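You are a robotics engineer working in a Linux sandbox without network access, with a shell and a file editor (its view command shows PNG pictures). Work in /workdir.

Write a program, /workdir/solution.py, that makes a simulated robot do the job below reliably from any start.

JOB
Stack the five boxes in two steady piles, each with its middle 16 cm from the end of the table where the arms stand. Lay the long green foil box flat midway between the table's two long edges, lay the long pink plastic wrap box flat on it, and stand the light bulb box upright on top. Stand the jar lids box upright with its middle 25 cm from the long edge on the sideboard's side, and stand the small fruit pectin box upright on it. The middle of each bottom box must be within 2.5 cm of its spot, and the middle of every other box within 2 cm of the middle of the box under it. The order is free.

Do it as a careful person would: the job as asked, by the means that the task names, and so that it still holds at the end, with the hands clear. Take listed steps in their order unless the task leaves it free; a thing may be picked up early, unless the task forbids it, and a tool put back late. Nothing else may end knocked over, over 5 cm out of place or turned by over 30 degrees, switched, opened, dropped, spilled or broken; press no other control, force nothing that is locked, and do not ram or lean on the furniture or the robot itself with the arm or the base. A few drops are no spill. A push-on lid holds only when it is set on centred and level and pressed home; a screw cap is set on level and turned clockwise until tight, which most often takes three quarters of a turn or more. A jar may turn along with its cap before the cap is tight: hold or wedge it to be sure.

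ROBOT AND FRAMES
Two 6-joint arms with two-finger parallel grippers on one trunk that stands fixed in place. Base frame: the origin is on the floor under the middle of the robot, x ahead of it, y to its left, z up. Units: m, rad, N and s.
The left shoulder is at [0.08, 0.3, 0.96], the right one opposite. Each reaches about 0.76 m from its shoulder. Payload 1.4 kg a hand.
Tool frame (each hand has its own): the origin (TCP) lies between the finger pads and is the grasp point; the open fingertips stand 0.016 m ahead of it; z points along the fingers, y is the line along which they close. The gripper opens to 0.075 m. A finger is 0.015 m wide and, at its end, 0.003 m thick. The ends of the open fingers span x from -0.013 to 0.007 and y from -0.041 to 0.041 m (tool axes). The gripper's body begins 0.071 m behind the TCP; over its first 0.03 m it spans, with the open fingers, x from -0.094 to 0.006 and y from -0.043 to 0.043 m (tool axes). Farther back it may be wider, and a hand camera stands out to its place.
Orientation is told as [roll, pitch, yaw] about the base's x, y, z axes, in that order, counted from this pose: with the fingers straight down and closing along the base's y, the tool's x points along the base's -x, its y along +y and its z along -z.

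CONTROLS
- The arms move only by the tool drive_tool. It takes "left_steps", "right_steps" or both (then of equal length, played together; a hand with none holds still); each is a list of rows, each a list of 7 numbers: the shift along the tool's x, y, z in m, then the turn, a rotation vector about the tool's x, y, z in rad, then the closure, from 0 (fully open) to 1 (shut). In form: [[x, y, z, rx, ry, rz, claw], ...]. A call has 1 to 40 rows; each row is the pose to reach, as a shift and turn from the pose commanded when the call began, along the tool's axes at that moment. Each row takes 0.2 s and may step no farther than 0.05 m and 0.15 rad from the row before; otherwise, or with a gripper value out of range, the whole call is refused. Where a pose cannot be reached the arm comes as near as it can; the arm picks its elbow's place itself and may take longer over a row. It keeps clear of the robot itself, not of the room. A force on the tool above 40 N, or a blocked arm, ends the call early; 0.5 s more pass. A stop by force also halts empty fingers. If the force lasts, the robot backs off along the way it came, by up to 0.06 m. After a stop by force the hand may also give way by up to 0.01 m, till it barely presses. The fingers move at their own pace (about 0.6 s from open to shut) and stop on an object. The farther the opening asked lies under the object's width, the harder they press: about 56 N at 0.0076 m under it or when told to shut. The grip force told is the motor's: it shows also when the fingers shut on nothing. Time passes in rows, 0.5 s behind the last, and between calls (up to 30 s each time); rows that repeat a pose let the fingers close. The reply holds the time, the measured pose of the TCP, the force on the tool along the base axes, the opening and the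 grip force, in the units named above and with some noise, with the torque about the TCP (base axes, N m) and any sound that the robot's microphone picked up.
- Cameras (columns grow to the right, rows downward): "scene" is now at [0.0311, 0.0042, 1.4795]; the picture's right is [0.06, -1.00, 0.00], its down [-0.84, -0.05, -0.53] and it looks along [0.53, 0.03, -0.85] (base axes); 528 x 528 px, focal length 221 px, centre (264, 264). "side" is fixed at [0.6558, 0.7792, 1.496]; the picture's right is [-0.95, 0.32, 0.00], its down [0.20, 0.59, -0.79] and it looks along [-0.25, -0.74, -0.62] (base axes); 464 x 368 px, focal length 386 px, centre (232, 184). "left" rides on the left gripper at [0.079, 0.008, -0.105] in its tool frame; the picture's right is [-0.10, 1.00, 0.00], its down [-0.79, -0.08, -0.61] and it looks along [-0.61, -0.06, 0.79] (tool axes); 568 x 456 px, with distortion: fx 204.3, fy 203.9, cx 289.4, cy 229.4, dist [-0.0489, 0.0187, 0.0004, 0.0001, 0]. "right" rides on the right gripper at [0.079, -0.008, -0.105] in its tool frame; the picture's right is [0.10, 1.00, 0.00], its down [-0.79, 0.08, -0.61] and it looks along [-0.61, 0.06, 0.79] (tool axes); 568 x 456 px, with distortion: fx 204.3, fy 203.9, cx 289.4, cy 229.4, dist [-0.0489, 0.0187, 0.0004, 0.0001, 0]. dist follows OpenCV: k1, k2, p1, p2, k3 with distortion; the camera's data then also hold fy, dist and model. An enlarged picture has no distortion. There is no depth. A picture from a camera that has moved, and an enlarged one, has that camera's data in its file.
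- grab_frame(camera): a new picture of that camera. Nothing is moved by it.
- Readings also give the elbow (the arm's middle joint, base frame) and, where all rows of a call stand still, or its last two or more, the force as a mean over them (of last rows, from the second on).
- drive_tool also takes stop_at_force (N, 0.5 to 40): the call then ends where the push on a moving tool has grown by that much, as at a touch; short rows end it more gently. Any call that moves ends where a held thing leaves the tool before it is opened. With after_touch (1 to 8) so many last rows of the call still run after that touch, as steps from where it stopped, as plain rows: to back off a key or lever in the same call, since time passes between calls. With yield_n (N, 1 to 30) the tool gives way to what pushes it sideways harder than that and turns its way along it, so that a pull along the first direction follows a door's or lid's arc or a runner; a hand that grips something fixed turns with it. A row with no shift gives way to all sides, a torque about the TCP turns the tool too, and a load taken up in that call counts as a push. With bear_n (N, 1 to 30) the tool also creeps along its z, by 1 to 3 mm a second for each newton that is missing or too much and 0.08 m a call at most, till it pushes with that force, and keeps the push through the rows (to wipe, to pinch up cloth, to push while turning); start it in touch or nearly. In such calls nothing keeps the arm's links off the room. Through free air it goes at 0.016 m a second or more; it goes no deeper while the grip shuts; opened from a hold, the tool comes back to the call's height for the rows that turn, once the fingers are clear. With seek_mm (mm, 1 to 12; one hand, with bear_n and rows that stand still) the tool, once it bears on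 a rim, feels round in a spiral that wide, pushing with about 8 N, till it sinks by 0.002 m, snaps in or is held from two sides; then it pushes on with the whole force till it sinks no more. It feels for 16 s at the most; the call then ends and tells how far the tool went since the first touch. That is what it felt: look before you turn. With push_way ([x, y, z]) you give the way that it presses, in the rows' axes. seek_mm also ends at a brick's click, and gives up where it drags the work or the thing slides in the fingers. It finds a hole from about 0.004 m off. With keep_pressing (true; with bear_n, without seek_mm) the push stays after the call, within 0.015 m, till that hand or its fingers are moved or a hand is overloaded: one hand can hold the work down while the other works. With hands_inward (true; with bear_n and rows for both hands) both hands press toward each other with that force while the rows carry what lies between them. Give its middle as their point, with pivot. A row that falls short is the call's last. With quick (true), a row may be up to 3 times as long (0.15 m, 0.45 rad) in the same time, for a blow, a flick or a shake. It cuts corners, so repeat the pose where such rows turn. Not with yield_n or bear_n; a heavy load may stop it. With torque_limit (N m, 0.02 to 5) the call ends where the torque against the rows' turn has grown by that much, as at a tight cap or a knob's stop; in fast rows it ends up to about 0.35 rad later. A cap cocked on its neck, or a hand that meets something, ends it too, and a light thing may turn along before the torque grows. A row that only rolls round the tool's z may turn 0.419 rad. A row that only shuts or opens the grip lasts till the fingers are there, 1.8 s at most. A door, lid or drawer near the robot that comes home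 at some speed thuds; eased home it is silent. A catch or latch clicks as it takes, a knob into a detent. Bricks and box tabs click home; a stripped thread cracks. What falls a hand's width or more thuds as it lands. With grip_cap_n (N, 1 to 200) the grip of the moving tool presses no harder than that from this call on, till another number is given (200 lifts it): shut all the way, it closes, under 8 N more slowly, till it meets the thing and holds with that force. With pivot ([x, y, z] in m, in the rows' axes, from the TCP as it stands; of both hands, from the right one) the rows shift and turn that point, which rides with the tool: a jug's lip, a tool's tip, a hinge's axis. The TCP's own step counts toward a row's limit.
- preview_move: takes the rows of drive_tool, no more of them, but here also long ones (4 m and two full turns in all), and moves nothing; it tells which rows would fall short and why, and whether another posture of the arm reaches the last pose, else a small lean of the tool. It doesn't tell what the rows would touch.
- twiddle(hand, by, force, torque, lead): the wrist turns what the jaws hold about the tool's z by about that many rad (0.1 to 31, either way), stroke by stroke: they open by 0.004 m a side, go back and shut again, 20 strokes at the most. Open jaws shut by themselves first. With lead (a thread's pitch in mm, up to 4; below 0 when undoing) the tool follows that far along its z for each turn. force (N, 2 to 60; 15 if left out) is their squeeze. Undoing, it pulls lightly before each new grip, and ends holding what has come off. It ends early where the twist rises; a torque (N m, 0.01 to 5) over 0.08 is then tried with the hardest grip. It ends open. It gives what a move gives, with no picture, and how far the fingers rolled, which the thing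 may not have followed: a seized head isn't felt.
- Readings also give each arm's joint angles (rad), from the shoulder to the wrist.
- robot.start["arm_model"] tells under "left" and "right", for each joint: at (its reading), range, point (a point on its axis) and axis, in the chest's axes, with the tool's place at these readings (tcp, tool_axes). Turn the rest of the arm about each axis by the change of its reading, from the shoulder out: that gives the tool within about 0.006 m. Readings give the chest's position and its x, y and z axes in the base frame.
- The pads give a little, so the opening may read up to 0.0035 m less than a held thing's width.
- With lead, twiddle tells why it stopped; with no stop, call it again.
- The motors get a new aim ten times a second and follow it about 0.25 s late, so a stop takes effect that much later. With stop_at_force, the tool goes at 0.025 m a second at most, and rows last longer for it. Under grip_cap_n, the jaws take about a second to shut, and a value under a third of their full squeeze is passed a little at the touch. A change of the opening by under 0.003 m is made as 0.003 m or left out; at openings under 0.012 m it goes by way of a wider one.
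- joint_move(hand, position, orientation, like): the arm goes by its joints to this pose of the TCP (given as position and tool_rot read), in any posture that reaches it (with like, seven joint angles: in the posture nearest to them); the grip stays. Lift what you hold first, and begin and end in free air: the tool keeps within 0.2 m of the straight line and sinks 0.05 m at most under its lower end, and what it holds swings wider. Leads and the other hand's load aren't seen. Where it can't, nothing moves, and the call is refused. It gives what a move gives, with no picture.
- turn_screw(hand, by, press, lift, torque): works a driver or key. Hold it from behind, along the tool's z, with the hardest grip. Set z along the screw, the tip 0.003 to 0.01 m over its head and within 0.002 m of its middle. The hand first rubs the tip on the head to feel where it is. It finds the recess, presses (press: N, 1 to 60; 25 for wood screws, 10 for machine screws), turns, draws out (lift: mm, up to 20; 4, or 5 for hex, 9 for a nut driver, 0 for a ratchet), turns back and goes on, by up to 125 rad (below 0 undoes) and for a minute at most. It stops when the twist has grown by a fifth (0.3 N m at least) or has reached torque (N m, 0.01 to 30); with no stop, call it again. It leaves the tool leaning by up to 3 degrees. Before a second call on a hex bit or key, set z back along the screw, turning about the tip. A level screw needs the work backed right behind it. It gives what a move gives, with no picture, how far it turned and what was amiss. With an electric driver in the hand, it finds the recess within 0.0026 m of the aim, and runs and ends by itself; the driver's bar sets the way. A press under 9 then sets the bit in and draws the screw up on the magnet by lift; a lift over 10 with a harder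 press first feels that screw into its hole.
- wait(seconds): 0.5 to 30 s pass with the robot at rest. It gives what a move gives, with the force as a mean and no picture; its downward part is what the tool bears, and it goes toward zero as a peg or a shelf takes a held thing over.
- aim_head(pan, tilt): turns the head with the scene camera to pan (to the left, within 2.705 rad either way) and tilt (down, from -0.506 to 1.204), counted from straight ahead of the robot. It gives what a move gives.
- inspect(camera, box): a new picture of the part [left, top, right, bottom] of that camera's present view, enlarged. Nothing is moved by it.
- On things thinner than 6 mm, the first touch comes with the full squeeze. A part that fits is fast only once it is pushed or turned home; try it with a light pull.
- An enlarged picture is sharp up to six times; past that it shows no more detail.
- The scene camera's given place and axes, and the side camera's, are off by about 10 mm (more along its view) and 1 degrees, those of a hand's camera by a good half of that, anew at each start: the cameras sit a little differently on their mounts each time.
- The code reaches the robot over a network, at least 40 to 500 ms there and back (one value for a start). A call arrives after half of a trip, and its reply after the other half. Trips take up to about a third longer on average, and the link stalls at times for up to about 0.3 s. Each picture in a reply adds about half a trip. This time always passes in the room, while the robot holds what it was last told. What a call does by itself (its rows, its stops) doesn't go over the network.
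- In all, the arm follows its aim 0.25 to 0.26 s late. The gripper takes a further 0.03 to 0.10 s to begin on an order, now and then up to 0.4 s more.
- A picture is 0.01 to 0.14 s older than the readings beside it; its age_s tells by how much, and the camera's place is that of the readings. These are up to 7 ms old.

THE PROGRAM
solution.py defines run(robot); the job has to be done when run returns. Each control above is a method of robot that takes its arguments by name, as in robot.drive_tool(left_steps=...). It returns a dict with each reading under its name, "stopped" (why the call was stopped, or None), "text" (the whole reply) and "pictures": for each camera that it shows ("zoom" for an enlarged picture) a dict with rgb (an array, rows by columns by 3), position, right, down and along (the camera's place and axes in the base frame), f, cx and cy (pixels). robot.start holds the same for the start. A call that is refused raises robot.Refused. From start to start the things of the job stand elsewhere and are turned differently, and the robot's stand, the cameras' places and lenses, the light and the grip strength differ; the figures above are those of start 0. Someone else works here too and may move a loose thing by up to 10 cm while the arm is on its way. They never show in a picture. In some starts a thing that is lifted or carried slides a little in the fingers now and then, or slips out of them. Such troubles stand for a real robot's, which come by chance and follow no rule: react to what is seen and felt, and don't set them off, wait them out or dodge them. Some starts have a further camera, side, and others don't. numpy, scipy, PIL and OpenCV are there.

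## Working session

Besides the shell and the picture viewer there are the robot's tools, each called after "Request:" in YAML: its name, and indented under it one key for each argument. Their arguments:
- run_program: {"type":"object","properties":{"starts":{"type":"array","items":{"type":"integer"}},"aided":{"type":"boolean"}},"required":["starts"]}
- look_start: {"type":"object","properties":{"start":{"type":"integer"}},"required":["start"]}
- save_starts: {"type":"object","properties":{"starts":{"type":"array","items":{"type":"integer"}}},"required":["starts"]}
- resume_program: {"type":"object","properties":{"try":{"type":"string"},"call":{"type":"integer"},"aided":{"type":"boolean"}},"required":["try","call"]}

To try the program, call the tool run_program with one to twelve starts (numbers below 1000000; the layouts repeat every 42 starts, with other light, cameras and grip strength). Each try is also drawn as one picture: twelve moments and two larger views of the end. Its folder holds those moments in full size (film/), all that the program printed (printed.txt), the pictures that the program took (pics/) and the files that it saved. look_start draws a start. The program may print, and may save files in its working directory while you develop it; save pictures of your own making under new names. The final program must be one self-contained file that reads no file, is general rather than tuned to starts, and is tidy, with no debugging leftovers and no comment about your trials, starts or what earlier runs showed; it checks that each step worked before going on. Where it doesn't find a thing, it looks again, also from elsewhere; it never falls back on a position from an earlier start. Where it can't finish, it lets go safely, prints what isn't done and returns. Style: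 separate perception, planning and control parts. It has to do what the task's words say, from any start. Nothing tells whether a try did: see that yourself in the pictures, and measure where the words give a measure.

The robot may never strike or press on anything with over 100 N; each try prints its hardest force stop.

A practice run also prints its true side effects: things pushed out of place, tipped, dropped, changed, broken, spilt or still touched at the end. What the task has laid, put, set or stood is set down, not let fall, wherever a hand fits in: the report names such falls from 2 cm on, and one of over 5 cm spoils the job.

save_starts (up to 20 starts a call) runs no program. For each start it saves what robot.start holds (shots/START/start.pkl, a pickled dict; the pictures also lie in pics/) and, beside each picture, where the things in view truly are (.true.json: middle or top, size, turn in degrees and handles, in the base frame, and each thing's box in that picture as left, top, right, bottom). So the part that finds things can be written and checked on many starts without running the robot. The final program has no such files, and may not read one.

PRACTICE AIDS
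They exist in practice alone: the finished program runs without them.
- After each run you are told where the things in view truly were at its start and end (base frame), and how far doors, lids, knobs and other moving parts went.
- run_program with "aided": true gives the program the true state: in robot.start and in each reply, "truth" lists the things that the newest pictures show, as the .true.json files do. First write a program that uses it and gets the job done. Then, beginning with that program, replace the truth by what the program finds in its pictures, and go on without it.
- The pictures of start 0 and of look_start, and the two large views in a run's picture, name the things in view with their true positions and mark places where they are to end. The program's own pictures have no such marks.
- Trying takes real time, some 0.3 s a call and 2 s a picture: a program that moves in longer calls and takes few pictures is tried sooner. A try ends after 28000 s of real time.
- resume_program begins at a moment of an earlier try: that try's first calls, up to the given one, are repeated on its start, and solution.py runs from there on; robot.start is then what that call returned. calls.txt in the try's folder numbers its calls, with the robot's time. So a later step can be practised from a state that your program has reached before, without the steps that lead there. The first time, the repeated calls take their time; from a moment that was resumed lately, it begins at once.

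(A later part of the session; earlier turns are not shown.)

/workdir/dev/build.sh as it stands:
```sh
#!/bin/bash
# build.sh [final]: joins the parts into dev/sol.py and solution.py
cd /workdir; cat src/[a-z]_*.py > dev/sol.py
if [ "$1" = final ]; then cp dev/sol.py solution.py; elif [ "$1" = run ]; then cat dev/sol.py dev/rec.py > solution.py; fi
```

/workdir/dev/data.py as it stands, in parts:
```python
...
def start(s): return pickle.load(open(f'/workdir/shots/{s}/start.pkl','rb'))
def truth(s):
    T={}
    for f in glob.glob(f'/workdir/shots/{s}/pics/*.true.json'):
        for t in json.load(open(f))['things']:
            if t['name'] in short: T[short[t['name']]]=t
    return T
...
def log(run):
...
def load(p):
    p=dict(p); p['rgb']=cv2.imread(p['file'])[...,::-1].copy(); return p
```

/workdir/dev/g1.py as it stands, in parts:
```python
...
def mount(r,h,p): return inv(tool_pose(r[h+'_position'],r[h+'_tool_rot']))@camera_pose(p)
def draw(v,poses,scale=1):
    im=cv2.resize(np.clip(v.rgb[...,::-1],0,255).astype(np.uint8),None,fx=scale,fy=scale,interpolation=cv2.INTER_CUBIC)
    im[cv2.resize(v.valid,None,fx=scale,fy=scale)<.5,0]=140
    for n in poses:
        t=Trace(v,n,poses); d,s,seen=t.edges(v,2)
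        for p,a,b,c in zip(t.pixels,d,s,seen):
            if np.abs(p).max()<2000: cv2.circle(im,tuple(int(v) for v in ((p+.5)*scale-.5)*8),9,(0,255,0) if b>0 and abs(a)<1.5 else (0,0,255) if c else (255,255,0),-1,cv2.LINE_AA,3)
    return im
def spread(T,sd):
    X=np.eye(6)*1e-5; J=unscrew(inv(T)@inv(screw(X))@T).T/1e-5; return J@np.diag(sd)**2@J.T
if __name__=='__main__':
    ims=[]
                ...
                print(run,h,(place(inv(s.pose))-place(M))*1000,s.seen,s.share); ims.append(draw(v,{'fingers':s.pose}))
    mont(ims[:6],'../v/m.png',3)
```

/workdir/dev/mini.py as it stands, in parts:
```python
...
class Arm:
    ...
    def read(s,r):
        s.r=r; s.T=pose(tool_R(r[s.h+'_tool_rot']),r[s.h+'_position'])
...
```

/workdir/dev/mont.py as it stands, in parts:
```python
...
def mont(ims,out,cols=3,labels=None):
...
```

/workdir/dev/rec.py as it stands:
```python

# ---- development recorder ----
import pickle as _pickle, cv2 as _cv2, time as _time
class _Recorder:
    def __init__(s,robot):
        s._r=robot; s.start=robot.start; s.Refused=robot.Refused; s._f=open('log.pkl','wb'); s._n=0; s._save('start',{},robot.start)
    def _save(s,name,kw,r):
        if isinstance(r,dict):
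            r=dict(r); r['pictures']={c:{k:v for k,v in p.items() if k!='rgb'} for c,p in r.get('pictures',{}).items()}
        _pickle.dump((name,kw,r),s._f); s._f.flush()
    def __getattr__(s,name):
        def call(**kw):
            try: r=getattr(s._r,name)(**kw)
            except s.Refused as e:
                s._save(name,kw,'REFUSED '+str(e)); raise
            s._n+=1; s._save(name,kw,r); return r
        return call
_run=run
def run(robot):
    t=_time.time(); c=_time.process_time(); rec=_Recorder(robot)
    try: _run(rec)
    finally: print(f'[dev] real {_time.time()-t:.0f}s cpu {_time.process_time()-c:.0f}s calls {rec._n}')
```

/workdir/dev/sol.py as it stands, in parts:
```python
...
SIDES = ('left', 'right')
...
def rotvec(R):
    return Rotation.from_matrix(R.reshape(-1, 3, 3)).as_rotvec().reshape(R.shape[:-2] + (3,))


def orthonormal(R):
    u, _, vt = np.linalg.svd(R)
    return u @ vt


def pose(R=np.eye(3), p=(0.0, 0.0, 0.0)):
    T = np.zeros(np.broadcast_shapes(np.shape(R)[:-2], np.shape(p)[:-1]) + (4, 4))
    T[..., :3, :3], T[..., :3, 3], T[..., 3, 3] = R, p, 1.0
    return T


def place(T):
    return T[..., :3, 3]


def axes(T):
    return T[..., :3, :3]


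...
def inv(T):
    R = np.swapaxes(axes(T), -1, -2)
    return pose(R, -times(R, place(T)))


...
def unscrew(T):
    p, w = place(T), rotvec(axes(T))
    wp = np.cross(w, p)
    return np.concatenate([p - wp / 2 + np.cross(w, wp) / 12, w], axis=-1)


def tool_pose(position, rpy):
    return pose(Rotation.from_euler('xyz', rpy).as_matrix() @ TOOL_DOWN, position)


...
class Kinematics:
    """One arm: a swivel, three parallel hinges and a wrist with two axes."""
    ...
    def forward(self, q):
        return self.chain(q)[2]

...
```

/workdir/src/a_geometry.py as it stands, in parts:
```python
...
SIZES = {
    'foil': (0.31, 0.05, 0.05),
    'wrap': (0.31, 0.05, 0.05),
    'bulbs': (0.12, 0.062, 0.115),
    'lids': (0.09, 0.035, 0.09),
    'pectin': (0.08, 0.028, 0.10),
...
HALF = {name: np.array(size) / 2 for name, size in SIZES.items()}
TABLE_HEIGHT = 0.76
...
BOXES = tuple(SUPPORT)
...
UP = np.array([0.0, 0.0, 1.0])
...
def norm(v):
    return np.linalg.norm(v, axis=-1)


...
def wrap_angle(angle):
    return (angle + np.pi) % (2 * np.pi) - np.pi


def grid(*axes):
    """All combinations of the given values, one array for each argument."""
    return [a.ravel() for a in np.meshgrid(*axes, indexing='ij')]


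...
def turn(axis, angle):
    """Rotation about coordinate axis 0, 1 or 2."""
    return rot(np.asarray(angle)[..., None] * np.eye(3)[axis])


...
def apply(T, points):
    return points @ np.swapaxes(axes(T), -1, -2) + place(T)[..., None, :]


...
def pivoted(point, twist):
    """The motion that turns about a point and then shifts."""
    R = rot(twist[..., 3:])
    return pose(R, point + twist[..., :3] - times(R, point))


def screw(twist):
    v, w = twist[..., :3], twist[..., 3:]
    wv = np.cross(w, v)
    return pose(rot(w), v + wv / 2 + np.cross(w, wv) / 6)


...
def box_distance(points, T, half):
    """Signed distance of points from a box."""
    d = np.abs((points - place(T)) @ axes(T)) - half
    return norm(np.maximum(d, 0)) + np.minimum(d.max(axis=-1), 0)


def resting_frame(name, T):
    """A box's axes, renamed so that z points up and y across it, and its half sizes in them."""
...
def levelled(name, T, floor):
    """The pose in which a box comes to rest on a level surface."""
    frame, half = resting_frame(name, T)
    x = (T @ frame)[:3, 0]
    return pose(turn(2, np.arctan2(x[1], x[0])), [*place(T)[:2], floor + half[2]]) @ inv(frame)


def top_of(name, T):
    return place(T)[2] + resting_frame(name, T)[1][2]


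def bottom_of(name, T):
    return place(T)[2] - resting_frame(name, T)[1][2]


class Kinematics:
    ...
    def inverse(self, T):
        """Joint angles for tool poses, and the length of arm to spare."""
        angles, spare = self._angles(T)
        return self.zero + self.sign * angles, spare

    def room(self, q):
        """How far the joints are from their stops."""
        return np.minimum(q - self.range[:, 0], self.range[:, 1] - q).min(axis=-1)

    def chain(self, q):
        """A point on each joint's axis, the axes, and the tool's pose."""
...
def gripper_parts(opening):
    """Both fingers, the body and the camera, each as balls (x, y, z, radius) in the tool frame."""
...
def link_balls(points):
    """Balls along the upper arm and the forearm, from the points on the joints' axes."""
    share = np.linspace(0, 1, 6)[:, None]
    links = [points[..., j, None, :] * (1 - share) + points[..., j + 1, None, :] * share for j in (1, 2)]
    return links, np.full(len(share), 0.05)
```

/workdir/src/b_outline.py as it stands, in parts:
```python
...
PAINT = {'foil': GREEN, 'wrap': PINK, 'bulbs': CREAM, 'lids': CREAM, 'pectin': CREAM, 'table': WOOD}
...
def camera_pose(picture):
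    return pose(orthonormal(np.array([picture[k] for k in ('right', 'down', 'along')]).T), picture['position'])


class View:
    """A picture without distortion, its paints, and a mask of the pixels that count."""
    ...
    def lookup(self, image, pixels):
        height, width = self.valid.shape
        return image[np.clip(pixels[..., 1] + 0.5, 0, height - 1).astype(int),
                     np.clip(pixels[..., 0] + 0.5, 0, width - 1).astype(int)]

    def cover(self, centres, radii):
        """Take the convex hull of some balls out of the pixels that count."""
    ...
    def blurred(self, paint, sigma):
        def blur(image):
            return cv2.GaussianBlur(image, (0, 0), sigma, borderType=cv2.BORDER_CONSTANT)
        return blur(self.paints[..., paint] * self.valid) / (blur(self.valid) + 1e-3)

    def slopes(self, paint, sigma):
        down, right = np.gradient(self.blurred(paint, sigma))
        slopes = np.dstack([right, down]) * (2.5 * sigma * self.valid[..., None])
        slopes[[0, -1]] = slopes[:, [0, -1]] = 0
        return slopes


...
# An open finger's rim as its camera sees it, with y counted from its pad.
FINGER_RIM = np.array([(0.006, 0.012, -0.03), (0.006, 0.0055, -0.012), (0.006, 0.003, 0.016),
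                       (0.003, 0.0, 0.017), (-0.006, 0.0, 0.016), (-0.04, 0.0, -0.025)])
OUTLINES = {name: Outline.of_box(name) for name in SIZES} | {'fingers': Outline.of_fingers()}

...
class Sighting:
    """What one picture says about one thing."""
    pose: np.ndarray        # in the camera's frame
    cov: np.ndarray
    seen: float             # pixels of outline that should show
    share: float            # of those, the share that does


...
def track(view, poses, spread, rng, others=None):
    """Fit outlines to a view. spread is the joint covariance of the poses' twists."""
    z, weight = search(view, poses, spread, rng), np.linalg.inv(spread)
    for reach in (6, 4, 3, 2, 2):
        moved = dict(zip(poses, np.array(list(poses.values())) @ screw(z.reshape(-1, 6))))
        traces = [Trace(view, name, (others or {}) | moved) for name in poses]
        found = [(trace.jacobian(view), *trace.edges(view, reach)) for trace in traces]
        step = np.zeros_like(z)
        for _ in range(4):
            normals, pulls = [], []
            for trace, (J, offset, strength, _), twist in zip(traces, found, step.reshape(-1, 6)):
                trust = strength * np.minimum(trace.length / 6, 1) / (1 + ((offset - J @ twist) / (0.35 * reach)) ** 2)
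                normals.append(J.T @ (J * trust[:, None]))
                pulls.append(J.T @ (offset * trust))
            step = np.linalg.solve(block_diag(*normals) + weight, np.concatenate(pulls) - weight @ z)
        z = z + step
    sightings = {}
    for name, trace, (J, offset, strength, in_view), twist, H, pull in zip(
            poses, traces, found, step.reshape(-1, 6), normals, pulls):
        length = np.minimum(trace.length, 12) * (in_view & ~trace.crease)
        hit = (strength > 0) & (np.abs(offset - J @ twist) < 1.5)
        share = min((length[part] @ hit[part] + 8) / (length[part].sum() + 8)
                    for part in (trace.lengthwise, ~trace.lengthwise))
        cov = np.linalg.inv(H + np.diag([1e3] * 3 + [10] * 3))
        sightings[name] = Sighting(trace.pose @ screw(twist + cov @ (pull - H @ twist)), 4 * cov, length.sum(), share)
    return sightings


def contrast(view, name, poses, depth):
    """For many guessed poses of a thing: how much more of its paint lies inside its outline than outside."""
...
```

View /workdir/v/m.png

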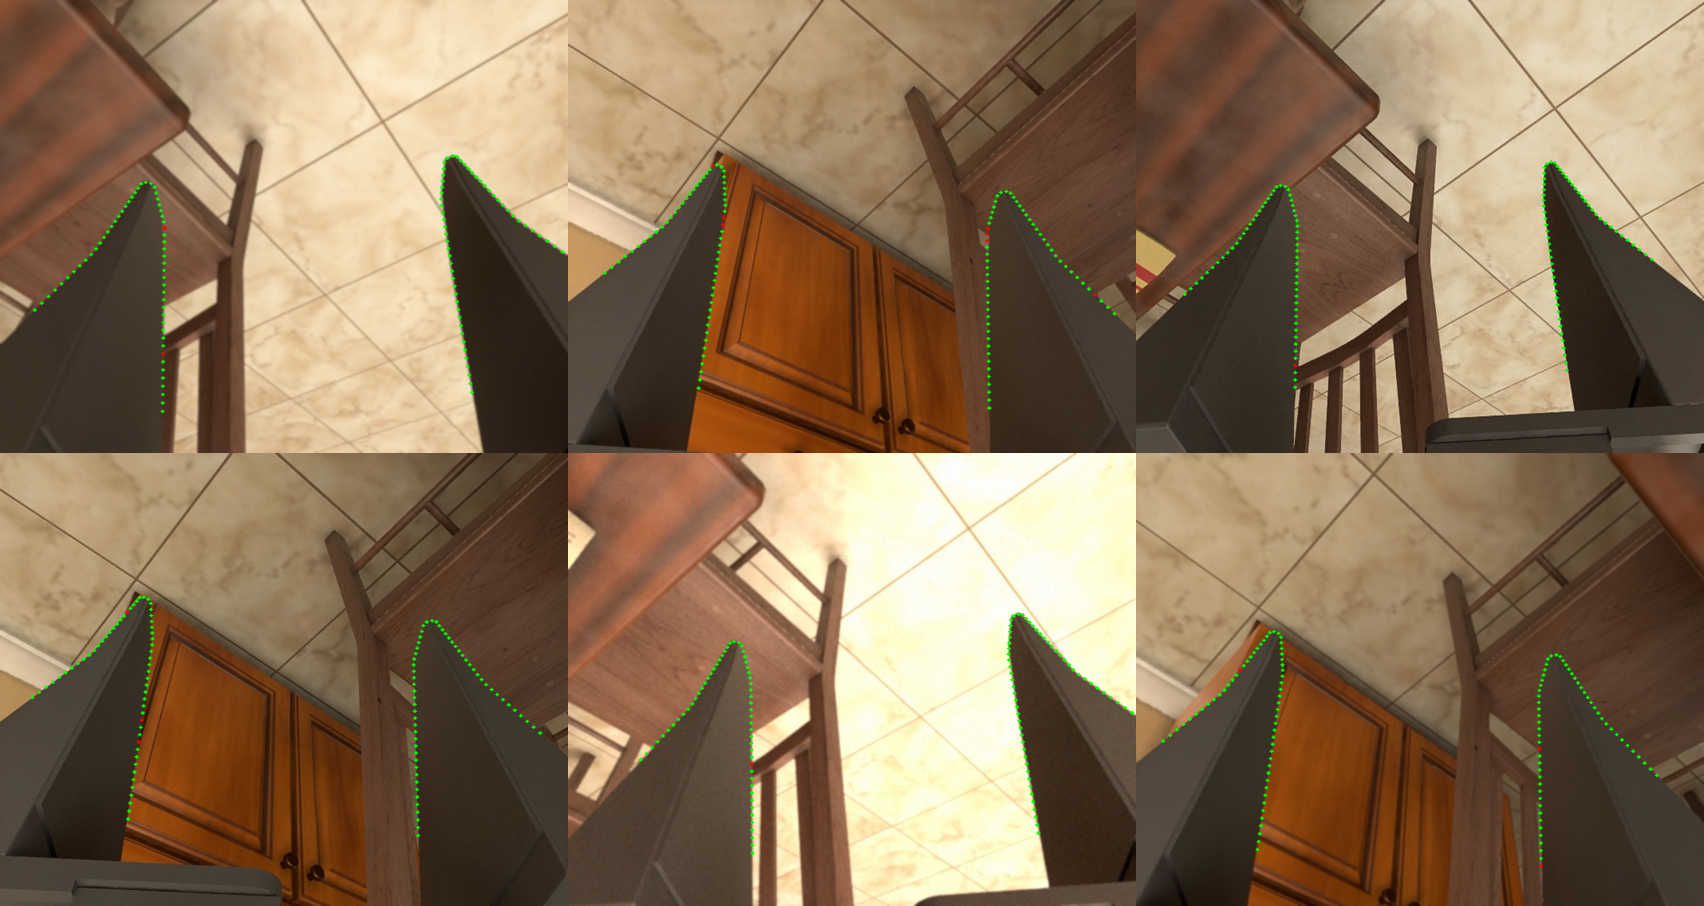

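```bash
cd /workdir/src; python3 - <<'E'
s=open('b_outline.py').read()
a=s.index('FINGER_RIM = '); b=s.index('OUTLINES = ')
s=s[:a]+"""FINGER_RIM = np.array([(0.006, 0.0138, -0.03), (0.006, 0.0066, -0.0129), (0.006, 0.0018, 0.0142),
                       (0.0036, 0.0, 0.0166), (-0.009, 0.0, 0.0156), (-0.0373, 0.0, -0.025)])
"""+s[b:]
open('b_outline.py','w').write(s)
E
../dev/build.sh; cd ../dev; cat > g3.py <<'E'
from g1 import *
np.set_printoptions(precision=2)
res={h:[] for h in SIDES}; E=[]
for s in range(60):
    st=data.start(s); chest=pose(orthonormal(np.array(st['chest axes']).T),st['chest position'])
    for h in SIDES:
        M=mount(st,h,st['pictures'][h]); v=View(st['pictures'][h])
        r=track(v,{'fingers':inv(M)},spread(inv(M),[.006]*3+[.006]*3),rng)['fingers']
        if r.share>.7: res[h].append(np.r_[(place(inv(r.pose))-place(M))*1000,np.degrees(rotvec(axes(inv(r.pose))@axes(M).T))])
for h in SIDES: print(h,len(res[h]),np.mean(res[h],0),np.std(res[h],0))
for run in sorted(glob.glob('../runs/00[78]*'))[::3]:
    L=data.log(os.path.basename(run)); st=L[0][2]; chest=pose(orthonormal(np.array(st['chest axes']).T),st['chest position']); a=[];b=[];keys=set()
    K={h:Kinematics(st['arm_model'][h],chest) for h in SIDES}
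    for n,kw,r in L:
        if 't' in r: last=r
        if n=='grab_frame' and kw['camera']!='scene':
            h=kw['camera']; T=tool_pose(last[h+'_position'],last[h+'_tool_rot']); keys|=set(r)
            a.append(unscrew(inv(T)@K[h].forward(np.array(last[h+'_joint angles'])[K[h].joints])))
            b.append(unscrew(inv(T)@camera_pose(r['pictures'][h])@inv(mount(st,h,st['pictures'][h]))))
    print(run,np.abs(a).max(0)*1000,np.abs(b).max(0)*1000)
print(keys)
E
python3 g3.py
```

```text
left 60 [-1.5   0.11  0.54 -0.03  0.26  0.26] [4.48 3.45 5.52 0.3  0.34 0.33]
right 59 [-2.26 -0.19 -1.32  0.23  0.34 -0.03] [5.23 3.3  5.53 0.36 0.3  0.42]
../runs/007_start1 [0.58 0.36 0.63 1.92 2.3  2.11] [1.7  1.53 0.55 1.28 1.95 1.57]
../runs/007_start18 [0.68 0.56 0.6  1.33 1.62 1.88] [0.83 0.89 0.6  3.21 2.71 1.76]
../runs/007_start7 [0.58 0.79 0.33 2.68 1.2  1.65] [1.36 1.63 1.11 2.82 7.36 3.37]
../runs/008_start20 [0.76 0.65 0.51 2.27 2.66 2.18] [1.12 1.16 0.57 3.67 3.53 3.99]
../runs/008_start26 [0.77 0.5  0.62 2.47 1.78 2.57] [0.69 1.36 1.17 2.19 3.18 2.32]
../runs/008_start33 [0.51 0.58 0.46 2.16 1.57 2.36] [1.34 0.86 0.89 2.38 4.07 3.01]
{'pictures', 'truth', 'taken', 'text', 'stopped'}
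```

```bash
cd /workdir/src; python3 - <<'E'
s=open('b_outline.py').read()
a=s.index('FINGER_RIM = '); b=s.index('OUTLINES = ')
s=s[:a]+"""FINGER_RIM = np.array([(0.007, 0.0138, -0.03), (0.007, 0.0066, -0.0129), (0.007, 0.0018, 0.0142),
                       (0.0046, 0.0, 0.0166), (-0.008, 0.0, 0.0156), (-0.0363, 0.0, -0.025)])
"""+s[b:]
open('b_outline.py','w').write(s)
E
cat > c_belief.py <<'E'


def spread_of(T, level, height, tilt, yaw):
    """Covariance of a thing's twist, from standard deviations along the room's axes."""
    R = block_diag(axes(T), axes(T))
    return R.T @ np.diag([level, level, height, tilt, tilt, yaw]) ** 2 @ R


class Belief:
    """Where things and hands truly are: one Kalman filter over cameras, arms, table and boxes.

    Its frame is the one in which the table stands level at its height and the scene camera
    has the ground position and heading that it is said to have.
    """

    SCENE_SD = (0, 0, 0.015, 0.02, 0.02, 0)
    ARM_SD = {
        'offsets': (0.03, 0.03, 0.03, 0.06, 0.06, 0.06),
        'sag': (0, 0.003, 0.004, 0.02, 0.02, 0),
        'base': (0.02,) * 6,
        'rest': (0.0012,) * 3 + (0.004,) * 3,
        'mount': (0.006,) * 3 + (0.008,) * 3,
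    }
    LOAD = 0.2

    def __init__(self, start):
        chest = pose(orthonormal(np.array(start['chest axes']).T), start['chest position'])
        self.arms = {side: Kinematics(start['arm_model'][side], chest) for side in SIDES}
        sds = {'scene': self.SCENE_SD} | {name: (0,) * 6 for name in SIZES}
        sds |= {(side, part): sd for side in SIDES for part, sd in self.ARM_SD.items()}
        self.slot = {key: slice(6 * i, 6 * i + 6) for i, key in enumerate(sds)}
        self.P = np.diag(np.concatenate(list(sds.values())) ** 2)
        self.x = np.zeros(len(self.P))
        self.head, self.mount, self.joints, self.opening = None, {}, {}, {}
        self.anchor, self.holder = {}, {}
        self.read(start)

    def read(self, reply):
        for side in SIDES:
            self.read_tool(side, tool_pose(reply[side + '_position'], reply[side + '_tool_rot']))
            self.opening[side] = reply[side + '_gripper_width']

    def read_tool(self, side, T):
        """Take a tool pose as read; what the arm model leaves unexplained fades as the arm moves."""
        q = self.arms[side].inverse(T)[0]
        kept, i = np.exp(-norm(q - self.joints.get(side, q)) / 0.6), self.slot[side, 'rest']
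        self.x[i] *= kept
        self.P[i] *= kept
        self.P[:, i] *= kept
        self.P[i, i] += (1 - kept ** 2) * np.diag(self.ARM_SD['rest']) ** 2
        self.joints[side] = q

    def _bend(self, side, q, x):
        torques = self.arms[side].torques(q, self.LOAD * (side in self.holder.values()))
        return x[..., self.slot[side, 'offsets']] + x[..., self.slot[side, 'sag']] * torques

    def _base(self, side, x):
        return pivoted(self.arms[side].base, x[..., self.slot[side, 'base']])

    def hand(self, side, x=None, q=None):
        """The true tool pose, now or at other joint readings."""
        x, q = self.x if x is None else x, self.joints[side] if q is None else q
        return (self._base(side, x) @ self.arms[side].forward(q + self._bend(side, q, x))
                @ screw(x[..., self.slot[side, 'rest']]))

    def joints_for(self, side, T):
        """The joint readings at which the tool truly has these poses, and the length of arm to spare."""
        arm = self.arms[side]
        q, spare = arm.inverse(inv(self._base(side, self.x)) @ T @ screw(-self.x[self.slot[side, 'rest']]))
        q = q - self._bend(side, q - self.x[self.slot[side, 'offsets']], self.x)
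        return q, np.minimum(spare, arm.spare(q))

    def camera(self, camera, x=None):
        x = self.x if x is None else x
        if camera == 'scene':
            return pivoted(place(self.head), x[..., self.slot['scene']]) @ self.head
        mount = self.mount[camera]
        return self.hand(camera, x) @ pivoted(place(mount), x[..., self.slot[camera, 'mount']]) @ mount

    def thing(self, name, x=None):
        x = self.x if x is None else x
        if name in SIDES:
            return self.hand(name, x)
        T = self.anchor[name] @ screw(x[..., self.slot[name]])
        return self.hand(self.holder[name], x) @ T if name in self.holder else T

    def things(self):
        return {name: self.thing(name) for name in self.anchor}

    def put(self, name, T, cov, holder=None):
        """Start anew with a thing, at a pose in the room or in a hand."""
        self.forget(name)
        self.anchor[name], self.P[self.slot[name], self.slot[name]] = T, cov
        if holder:
            self.holder[name] = holder

    def forget(self, name):
        i = self.slot[name]
        self.x[i], self.P[i], self.P[:, i] = 0, 0, 0
        self.anchor.pop(name, None)
        self.holder.pop(name, None)

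    def loosen(self, name, cov):
        self.P[self.slot[name], self.slot[name]] += cov

    def _misfit(self, camera, poses, x):
        """Twists from the given poses to the believed ones, seen from a camera, and their slopes."""
        states = x + np.vstack([0 * x, 1e-6 * np.eye(len(x))])
        into_camera = inv(self.camera(camera, states))
        twists = np.hstack([unscrew(inv(T) @ into_camera @ self.thing(name, states)) for name, T in poses.items()])
        return twists[0], (twists[1:] - twists[0]).T / 1e-6

    def expect(self, camera, names):
        """Poses in a camera's frame, and the joint covariance of their twists."""
        poses = {name: inv(self.camera(camera)) @ self.thing(name) for name in names}
        J = self._misfit(camera, poses, self.x)[1]
        return poses, J @ self.P @ J.T

    def fuse(self, camera, sightings):
        """Take in what a picture says. A box that disagrees with all else has been moved."""
        poses = {name: s.pose for name, s in sightings.items()}
        noise, x = block_diag(*(s.cov for s in sightings.values())), self.x
        for round_ in range(3):
            misfit, J = self._misfit(camera, poses, x)
            misfit = misfit + J @ (self.x - x)
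            weight = np.linalg.inv(J @ self.P @ J.T + noise)
            if round_ == 1:
                name, surprise = self._odd_one(poses, misfit, weight)
                if surprise > 30 and name in BOXES:
                    self.loosen(name, spread_of(self.thing(name), 0.01, 0.003, 0.03, 0.08))
                    weight = np.linalg.inv(J @ self.P @ J.T + noise)
            gain = self.P @ J.T @ weight
            x = self.x - gain @ misfit
        rest = np.eye(len(x)) - gain @ J
        self.x, self.P = x, rest @ self.P @ rest.T + gain @ noise @ gain.T

    @staticmethod
    def _odd_one(names, misfit, weight):
        pulls = (weight @ misfit).reshape(-1, 6)
        surprises = {name: pull @ np.linalg.solve(weight[6 * k:6 * k + 6, 6 * k:6 * k + 6], pull)
                     for k, (name, pull) in enumerate(zip(names, pulls))}
        return max(surprises.items(), key=lambda item: item[1])

    def robot_parts(self, side):
        """The gripper's parts and the arm's links, each as centres and radii of balls."""
        hand = self.hand(side)
        parts = [(apply(hand, balls[:, :3]), balls[:, 3]) for balls in gripper_parts(self.opening[side])]
        links, radii = link_balls(self.arms[side].chain(self.joints[side])[0])
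        return parts + [(centres, radii) for centres in links]
E
cat > d_eyes.py <<'E'


def resting_spread(T, level, yaw):
    return spread_of(T, level, 0.0015, 0.015, yaw)


def best_distinct(poses, scores, count, apart):
    """The best-scored poses, leaving out those close to a better one."""
    chosen = []
    for i in np.argsort(-scores)[:400]:
        if len(chosen) < count and all(norm(unscrew(inv(T) @ poses[i]) * [1, 1, 1, 0.05, 0.05, 0.05]) > apart
                                       for T in chosen):
            chosen.append(poses[i])
    return chosen


def surface_points(name):
    half = HALF[name]
    points = np.stack(grid(*(np.linspace(-h, h, int(np.ceil(h / 0.0126)) + 1) for h in half)), axis=1)
    return points[(np.abs(points) > half - 1e-9).any(axis=1)]


SURFACE = {name: surface_points(name) for name in BOXES}


def gap_between(name, T, other, U):
    """Distance between two boxes, below zero where they overlap."""
    return np.minimum(box_distance(apply(T, SURFACE[name]), U, HALF[other]).min(axis=-1),
                      box_distance(apply(inv(T) @ U, SURFACE[other]), np.eye(4), HALF[name]).min(axis=-1))


class Eyes:
    """Takes pictures and keeps the belief in step with them."""

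    def __init__(self, robot, belief):
        self.robot, self.belief, self.rng = robot, belief, np.random.default_rng(0)
        self.scene = None

    # ---- pictures

    def _view(self, camera, picture):
        """A view in which the robot's own parts do not count."""
        belief, view = self.belief, View(picture)
        view.camera = camera
        if camera == 'scene':
            belief.head = camera_pose(picture)
            parts, extra = belief.robot_parts('left') + belief.robot_parts('right'), 0.006
        else:
            belief.read_tool(camera, camera_pose(picture) @ inv(belief.mount[camera]))
            parts, extra = belief.robot_parts(camera)[:3], 0.0015
        into_camera = inv(belief.camera(camera))
        for centres, radii in parts:
            view.cover(apply(into_camera, centres), radii + extra)
        return view

    def snapshot(self, camera):
        view = self._view(camera, self.robot.grab_frame(camera=camera)['pictures'][camera])
        if camera == 'scene':
            self.scene = view
        return view

    def close_up(self, points):
        """An enlarged part of the scene picture that holds these points."""
        pixels = self.scene.pixels(apply(inv(self.belief.camera('scene')), points))
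        size = self.scene.valid.shape[::-1]
        half = np.clip(np.ptp(pixels, axis=0).max() / 2 + 10, min(size) / 12, min(size) / 2)
        middle = np.clip((pixels.min(axis=0) + pixels.max(axis=0)) / 2, half, size - half)
        box = [int(v) for v in (*(middle - half), *(middle + half))]
        return self._view('scene', self.robot.inspect(camera='scene', box=box)['pictures']['zoom'])

    def close_up_of(self, *names):
        return self.close_up(np.vstack([apply(self.belief.thing(name), SURFACE[name]) for name in names]))

    def overview(self):
        """The near part of the table."""
        x, y, z = grid((-0.03 - HALF['table'][0], 0.6 - HALF['table'][0]), (-0.52, 0.52), (0, 0.12))
        return self.close_up(apply(self.belief.thing('table'), np.stack([x, y, z], axis=1)))

    # ---- following what is known

    def observe(self, view, with_table=False, tries=1):
        """Fit all known things to a view, fuse those that fit, and return every sighting."""
        names = [name for name in self.belief.anchor if with_table or name != 'table']
        if not names:
            return {}
        poses, spread = self.belief.expect(view.camera, names)
        spread = spread + np.diag(([0.001] * 3 + [0.01] * 3) * len(names)) ** 2
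        sightings = max((track(view, poses, spread, self.rng) for _ in range(tries)),
                        key=lambda fit: sum(s.seen * s.share for s in fit.values()))
        good = {name: s for name, s in sightings.items() if s.good}
        if len(good) >= (1 if tries == 1 else 2):
            self.belief.fuse(view.camera, good)
            return sightings
        return sightings if tries == 1 else {}

    def calibrate_mount(self, side):
        """Find a hand camera's true place from the open fingers in its picture."""
        belief = self.belief
        picture = self.robot.inspect(camera=side, box=[170, 130, 410, 322])['pictures']['zoom']
        belief.mount.setdefault(side, inv(belief.arms[side].forward(belief.joints[side])) @ camera_pose(picture))
        poses, spread = belief.expect(side, [side])
        view = View(picture)
        sighting = max((track(view, {'fingers': poses[side]}, spread, self.rng)['fingers'] for _ in range(3)),
                       key=lambda s: s.share)
        if sighting.share > 0.7:
            belief.fuse(side, {side: sighting})
        return sighting.share > 0.7

    # ---- finding what is not

    def find_table(self, view):
        end, y, yaw = grid(np.arange(0.15, 0.65, 0.02), np.arange(-0.4, 0.41, 0.02), np.radians(np.arange(-12, 13, 2)))
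        guesses = (pose(turn(2, yaw), np.stack([end, y, 0 * y + TABLE_HEIGHT], axis=1))
                   @ pose(p=HALF['table'] * [1, 0, -1]))
        T = guesses[contrast(view, 'table', inv(self.belief.camera('scene')) @ guesses, 0.03).argmax()]
        self.belief.put('table', T, spread_of(T, 0.04, 1e-4, 1e-4, 0.03))

    def _guesses(self, view, name, fallen, near):
        """Poses in which a box might rest, on the table or on another box, where its paint shows."""
        things = self.belief.things()
        x, y = grid(np.arange(-0.03, 0.62, 0.008) - HALF['table'][0], np.arange(-0.48, 0.481, 0.008))
        spots = apply(things['table'], np.stack([x, y, 0 * x + HALF['table'][2]], axis=1))
        if near is not None:
            spots = spots[norm(spots[:, :2] - near[:2]) < 0.15]
        for other in sorted(set(things) - {name, 'table'}, key=lambda n: top_of(n, things[n])):
            if other not in self.belief.holder:
                above = np.column_stack([spots[:, :2], np.full(len(spots), place(things[other])[2])])
                spots[box_distance(above, things[other], HALF[other]) < 0, 2] = top_of(other, things[other])
        faces = [(0, 0.0, 180)] if not fallen else [(1, np.pi / 2, 360), (0, np.pi / 2, 360), (0, np.pi, 180)]
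        into_camera, paint, guesses = inv(self.belief.camera(view.camera)), view.blurred(PAINT[name], 3), []
        for axis, angle, span in faces:
            lying = pose(turn(axis, angle))
            height = resting_frame(name, lying)[1][2]
            tops = apply(into_camera, spots + 2 * height * UP)
            pixels = view.pixels(tops)
            shown = (view.lookup(paint, pixels) > 0.25) | (view.lookup(view.valid, pixels) == 0) & (near is not None)
            yaws = np.radians(np.arange(0, span, 6 if HALF[name][0] > 0.1 else 12))
            guesses.append((pose(turn(2, yaws)[:, None], spots[shown] + height * UP) @ lying).reshape(-1, 4, 4))
        return np.concatenate(guesses)

    def _candidates(self, view, name, fallen, near):
        """Sightings of a box that is not where it was thought to be, with their poses in the room."""
        camera, guesses = self.belief.camera(view.camera), self._guesses(view, name, fallen, near)
        if not len(guesses):
            return []
        others = {n: inv(camera) @ T for n, T in self.belief.things().items() if n != name}
        found = []
        for T in best_distinct(guesses, contrast(view, name, inv(camera) @ guesses, 0.007), 5, 0.02):
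            spread = spread_of(T, 0.007, 0.003, 0.02, 0.08)
            sighting = track(view, {name: inv(camera) @ T}, spread, self.rng, others)[name]
            if sighting.good and sighting.seen > 100:
                found.append((name, sighting, levelled(name, camera @ sighting.fitted, bottom_of(name, T))))
        return found

    def find(self, view, names, fallen=False, near=None):
        """Search a view for these boxes; the best fits claim their places first. Returns those found."""
        belief, found = self.belief, set()
        candidates = [c for name in names for c in self._candidates(view, name, fallen, near)]
        for name, sighting, T in sorted(candidates, key=lambda c: -c[1].share):
            rivals = {n: U for n, U in belief.things().items() if n != 'table' and (n in found or n not in names)}
            if name not in found and all(gap_between(name, T, n, U) > -0.008 for n, U in rivals.items()):
                belief.put(name, T, resting_spread(T, 0.02, 0.15))
                belief.fuse(view.camera, {name: sighting})
                found.add(name)
        return found
E
python3 - <<'E'
s=open('b_outline.py').read()
s=s.replace('''    pose: np.ndarray        # in the camera's frame
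    cov: np.ndarray
    seen: float             # pixels of outline that should show
    share: float            # of those, the share that does
''','''    fitted: np.ndarray      # its likeliest pose in the camera's frame
    pose: np.ndarray        # the same by this picture alone
    cov: np.ndarray
    seen: float             # pixels of outline that should show
    share: float            # of those, the share that does

    @property
    def good(self):
        return self.seen > 40 and self.share > 0.55

    @property
    def missed(self):
        return self.seen > 100 and self.share < 0.4
''')
s=s.replace('''        sightings[name] = Sighting(trace.pose @ screw(twist + cov @ (pull - H @ twist)), 4 * cov, length.sum(), share)
''','''        depth = np.append(0.003 * place(trace.pose) @ axes(trace.pose), np.zeros(3))
        sightings[name] = Sighting(
            trace.pose @ screw(twist), trace.pose @ screw(twist + cov @ (pull - H @ twist)),
            4 * cov + np.outer(depth, depth) + np.diag([0.0004] * 3 + [0.003] * 3) ** 2, length.sum(), share)
''')
open('b_outline.py','w').write(s)
s=open('a_geometry.py').read()
s=s.replace('''    def room(self, q):''','''    def spare(self, q):
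        a, b = self.upper, self.fore
        elbow = (q[..., 2] - self.zero[2]) * self.sign[2]
        return np.sign(elbow) * (a + b - np.sqrt(a * a + b * b + 2 * a * b * np.cos(elbow)))

    def room(self, q):''')
open('a_geometry.py','w').write(s)
E
../dev/build.sh; cd ../dev; cat > h1.py <<'E'
from g1 import *
import sys,time
def truepose(n,t): return pose(turn(2,np.radians(t['yaw']+(90 if n in('foil','wrap') else 0))),t['centre'])
class Fake:
    def inspect(s,camera,box): return {'pictures':{'zoom':s.pics[camera]}}
def err(b,T):
    o=[]
    for n in BOXES:
        if n in b.anchor:
            U=b.thing(n); o.append(f"{n[0]}{np.round((place(U)-place(T[n]))*1000).astype(int)}{np.degrees(wrap_angle(2*(np.arctan2(U[1,0],U[0,0])-np.arctan2(T[n][1,0],T[n][0,0])))/2):.1f}")
        else: o.append(n+' MISSING')
    return ' '.join(o)
def survey(run,verbose=True):
    L=data.log(run); st=L[0][2]; s=int(run.split('start')[1]); tr=data.truth(s); T={n:truepose(n,t) for n,t in tr.items() if n!='table'}
    b=Belief(st); f=Fake(); e=Eyes(f,b); k=0; ims=[]; t0=time.time(); sh=[]
    for i,(n,kw,r) in enumerate(L):
        if 't' in r: b.read(r)
        if n=='grab_frame' and kw['camera']=='scene' and k==0:
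            v=e._view('scene',data.load(r['pictures']['scene'])); e.find_table(v); sg=e.observe(v,True); sh.append(sg['table'].share)
        if n=='inspect' and kw['camera']=='scene':
            v=e._view('scene',data.load(r['pictures']['zoom'])); k+=1
            if k==1:
                sg=e.observe(v,True); sh.append(sg['table'].share); e.find(v,BOXES); sg=e.observe(v,True); sh+=[x.share for x in sg.values()]
                ims.append(draw(v,b.expect('scene',list(b.anchor))[0]))
            else: sg=e.observe(v); sh+=[x.share for x in sg.values() if x.seen>300]
        if n=='inspect' and kw['camera']!='scene':
            f.pics={kw['camera']:data.load(r['pictures']['zoom'])}; assert e.calibrate_mount(kw['camera'])
            if kw['camera']=='right': break
    tb=b.thing('table')@pose(p=HALF['table']*[-1,0,1]); end=tr['table']['centre'][0]-.85 if 'table' in tr else np.nan
    # align by the boxes
    A=np.array([place(b.thing(n))[:2] for n in BOXES if n in b.anchor]); B=np.array([place(T[n])[:2] for n in BOXES if n in b.anchor]); a,c=A-A.mean(0),B-B.mean(0)
    yaw=np.arctan2(np.sum(a[:,0]*c[:,1]-a[:,1]*c[:,0]),np.sum(a*c)); R=turn(2,yaw); G=pose(R,np.r_[B.mean(0),0]-R@np.r_[A.mean(0),0])
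    if verbose: print(run[4:],'tab',np.round(place(G@tb@pose(p=(.16,0,0)))[:2]*1000,1),f'{np.degrees(rotvec(axes(G@tb))[2]):.1f}',err(b,{n:inv(G)@U for n,U in T.items()}),np.round(np.array(sh)*100).astype(int),f'{time.time()-t0:.1f}s')
    return b,e,L[i+1:],ims,G
if __name__=='__main__':
    ims=[]
    for run in sorted(glob.glob('../runs/00[78]*')): ims+=survey(os.path.basename(run))[3]
    mont(ims[:6],'../v/m.png',3)
E
python3 -c "
import data; print(data.truth(1)['table'])"; python3 h1.py
```

```text
start1 tab [ 503.9 -204.1] -0.7 f[-1  0  0]0.4 w[0 1 0]-0.1 l[ 0 -1  0]-0.2 pectin MISSING bulbs MISSING [ 35  41  42 100  88  90  92 100  92 100  98] 6.7s
start12 tab [459.4 100.2] 0.0 f[0 1 0]0.0 w[0 1 0]-0.2 l[ 1 -2  0]-0.1 p[-1 -2  0]-0.2 b[0 3 1]0.1 [ 69  74  76 100 100  99  89  91  97  81 100  81  98 100] 6.5s
start13 tab [459.6  50.7] -0.0 f[0 0 0]-0.0 w[0 1 0]0.0 l[ 0 -2  0]-0.1 p[-1 -2  0]-0.1 b[0 3 1]0.1 [ 62  69  71 100  98  98  91  70 100 100  52  98  99] 6.8sTraceback (most recent call last):
  File "<string>", line 2, in <module>
    import data; print(data.truth(1)['table'])
                       ~~~~~~~~~~~~~^^^^^^^^^
KeyError: 'table'
Traceback (most recent call last):
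  File "/workdir/dev/h1.py", line 37, in <module>
    for run in sorted(glob.glob('../runs/00[78]*')): ims+=survey(os.path.basename(run))[3]
                                                          ~~~~~~^^^^^^^^^^^^^^^^^^^^^^^
  File "/workdir/dev/h1.py", line 29, in survey
    tb=b.thing('table')@pose(p=HALF['table']*[-1,0,1]); end=tr['table']['centre'][0]-.85 if 'table' in tr else np.nan
                                                            ~~~~~~~~~~~^^^^^^^^^^
KeyError: 'centre'
```

View /workdir/v/m.png

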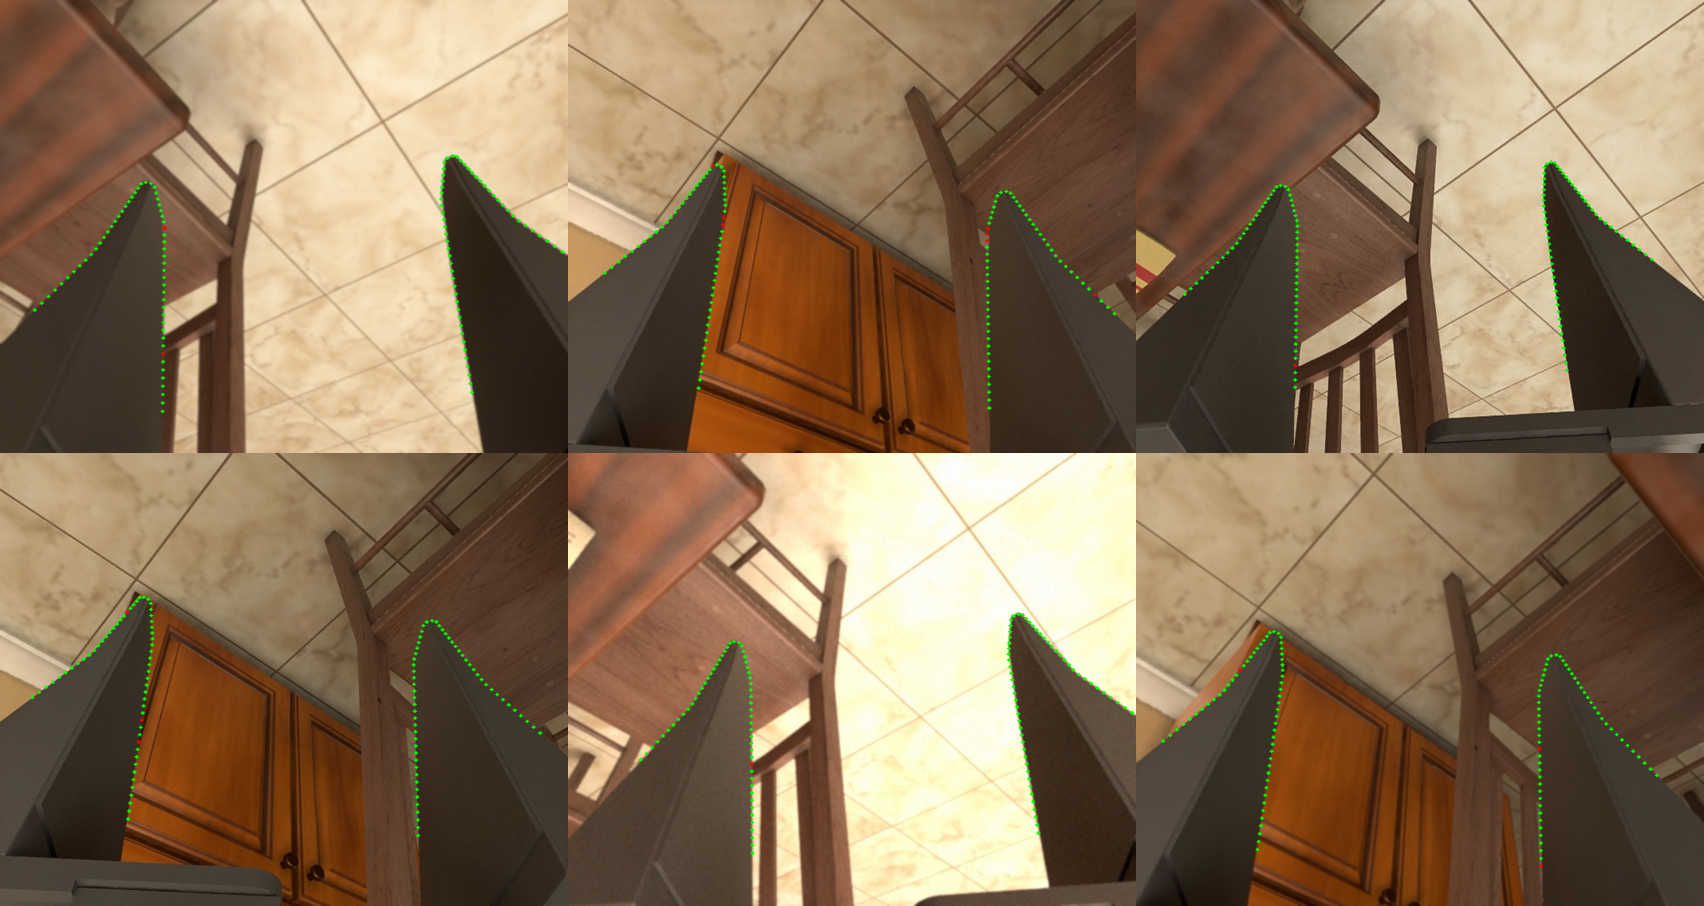

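```bash
cd /workdir/dev; sed -i "s/; end=tr\['table'\].*//" h1.py; export OMP_NUM_THREADS=1 OPENBLAS_NUM_THREADS=1; python3 h1.py
```

```text
start1 tab [ 503.9 -204.1] -0.7 f[-1  0  0]0.4 w[0 1 0]-0.1 l[ 0 -1  0]-0.2 pectin MISSING bulbs MISSING [ 35  41  42 100  88  90  92 100  92 100  98] 6.9s
start12 tab [459.4 100.2] 0.0 f[0 1 0]0.0 w[0 1 0]-0.2 l[ 1 -2  0]-0.1 p[-1 -2  0]-0.2 b[0 3 1]0.1 [ 69  74  76 100 100  99  89  91  97  81 100  81  98 100] 6.1s
start13 tab [459.6  50.7] -0.0 f[0 0 0]-0.0 w[0 1 0]0.0 l[ 0 -2  0]-0.1 p[-1 -2  0]-0.1 b[0 3 1]0.1 [ 62  69  71 100  98  98  91  70 100 100  52  98  99] 5.4s
start18 tab [459.5 149.5] 0.1 f[ 1  1 -2]0.5 w[0 1 0]-0.1 l[ 0 -2  0]-0.1 p[-1 -2  0]-0.1 b[0 3 0]0.2 [ 78  89  89  98  99  98  94  88 100  98  80  98  80  99  98] 7.2s
start3 tab [ 509.5 -187.2] -2.6 f[ 1  0 -3]0.2 w[0 1 0]-0.1 l[ 0 -1  0]-0.1 p[-1  0  0]-0.1 bulbs MISSING [ 32  44  41  96  91  83  70  96  99  89 100 100 100] 7.0s
start5 tab [573.6 176.9] -6.3 f[ 1 -1 -2]0.3 w[0 1 0]-0.1 lids MISSING p[ 0 -2  0]-0.2 b[0 2 1]0.1 [ 25  31  21 100  95  86  71  88 100 100  98 100 100] 5.7s
start7 tab [ 571.6 -180.9] -0.1 f[ 1  1 -2]0.5 w[0 1 0]-0.1 l[-1 -1  0]-0.3 p[ 0 -1  0]0.0 bulbs MISSING [ 38  40  40  95  98  95  56  91  95  68  93 100  95] 5.8s
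start9 tab [ 563.8 -182.9] 0.6 f[0 1 0]0.0 w[1 2 0]-0.0 l[ 0 -1  0]-0.1 p[ 0 -1  0]0.1 bulbs MISSING [ 35  39  39 100  98 100  84  83 100  54 100 100] 6.4s
start13 tab [459.5  50.7] -0.0 f[0 0 0]-0.0 w[0 1 0]0.0 l[ 0 -2  0]-0.1 p[-1 -2  0]-0.1 b[0 3 1]0.1 [ 63  72  72 100  98  97  91  70 100 100  54  98  99] 5.4s
start20 tab [ 500.9 -226.3] -1.1 f[0 1 0]-0.2 w[1 1 0]-0.2 l[ 0 -1  0]-0.3 p[ 0 -1  0]-0.3 bulbs MISSING [ 27  45  43 100  99 100  55  98 100  60 100 100 100] 6.2s
start21 tab [557.9 100.1] -0.1 f[ 1 -1 -3]-0.2 w[-1  2  0]-0.2 l[ 0 -2  0]-0.1 p[-1 -2  0]-0.2 b[0 3 0]0.1 [ 71  81  82 100  98  90  98  90  96 100 100  92  89 100  98 100] 5.0s
start23 tab [459.2 100.9] 0.1 f[ 1 -1 -2]-0.0 w[0 1 0]-0.0 l[ 0 -2  0]-0.1 p[-1 -2  0]0.1 b[0 3 1]0.2 [ 70  76  79 100 100  96  98  94 100  98 100  96 100 100 100] 6.2s
start26 tab [508.7  80.3] 174.9 foil MISSING w[ -40 -372    0]-3.8 lids MISSING p[35 97  0]50.0 b[  5 275   1]-3.6 [ 30  26   7 100  90  61  98 100] 6.0s
start29 tab [577.2 153.3] -5.0 f[ 1 -1 -3]-0.2 w[-1  1  0]-0.0 lids MISSING p[-1 -3  0]-0.1 b[0 3 1]0.2 [ 27  21  23 100 100  99  63 100 100 100  90 100  98] 5.3s
start3 tab [ 509.7 -187.3] -2.6 f[ 1  0 -3]0.2 w[0 1 0]-0.1 l[ 0 -1  0]-0.1 p[-1  0  0]-0.1 bulbs MISSING [ 32  44  40  96  91  81  71  96  99  89 100  98 100] 6.5s
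start33 tab [526.4 -20.2] -167.7 f[-115 -543   -2]14.2 w[ -91 -275    0]13.8 l[ 52 190   0]-25.8 p[ 41 156   0]65.1 b[113 471   0]13.8 [ 36  23  40  95  41 100 100  72 100 100 100 100] 8.1s
start34 tab [577.9 179.4] -4.8 f[0 0 0]0.3 w[0 1 0]-0.1 l[ 0 -1  0]-0.2 p[ 0 -1  0]-0.0 b[0 2 0]0.1 [ 45  21  21  96 100  89  90  61 100 100 100  98  85 100  98  97] 6.5s
start38 tab [508.9 100.1] -0.0 f[ 2  0 -2]0.5 w[1 1 0]-0.1 l[-1 -2  0]-0.1 p[-1 -1  0]0.0 b[0 3 1]0.1 [ 69  76  75  98  98  95  90  90 100 100  96  93  97 100 100  97] 5.1s
```

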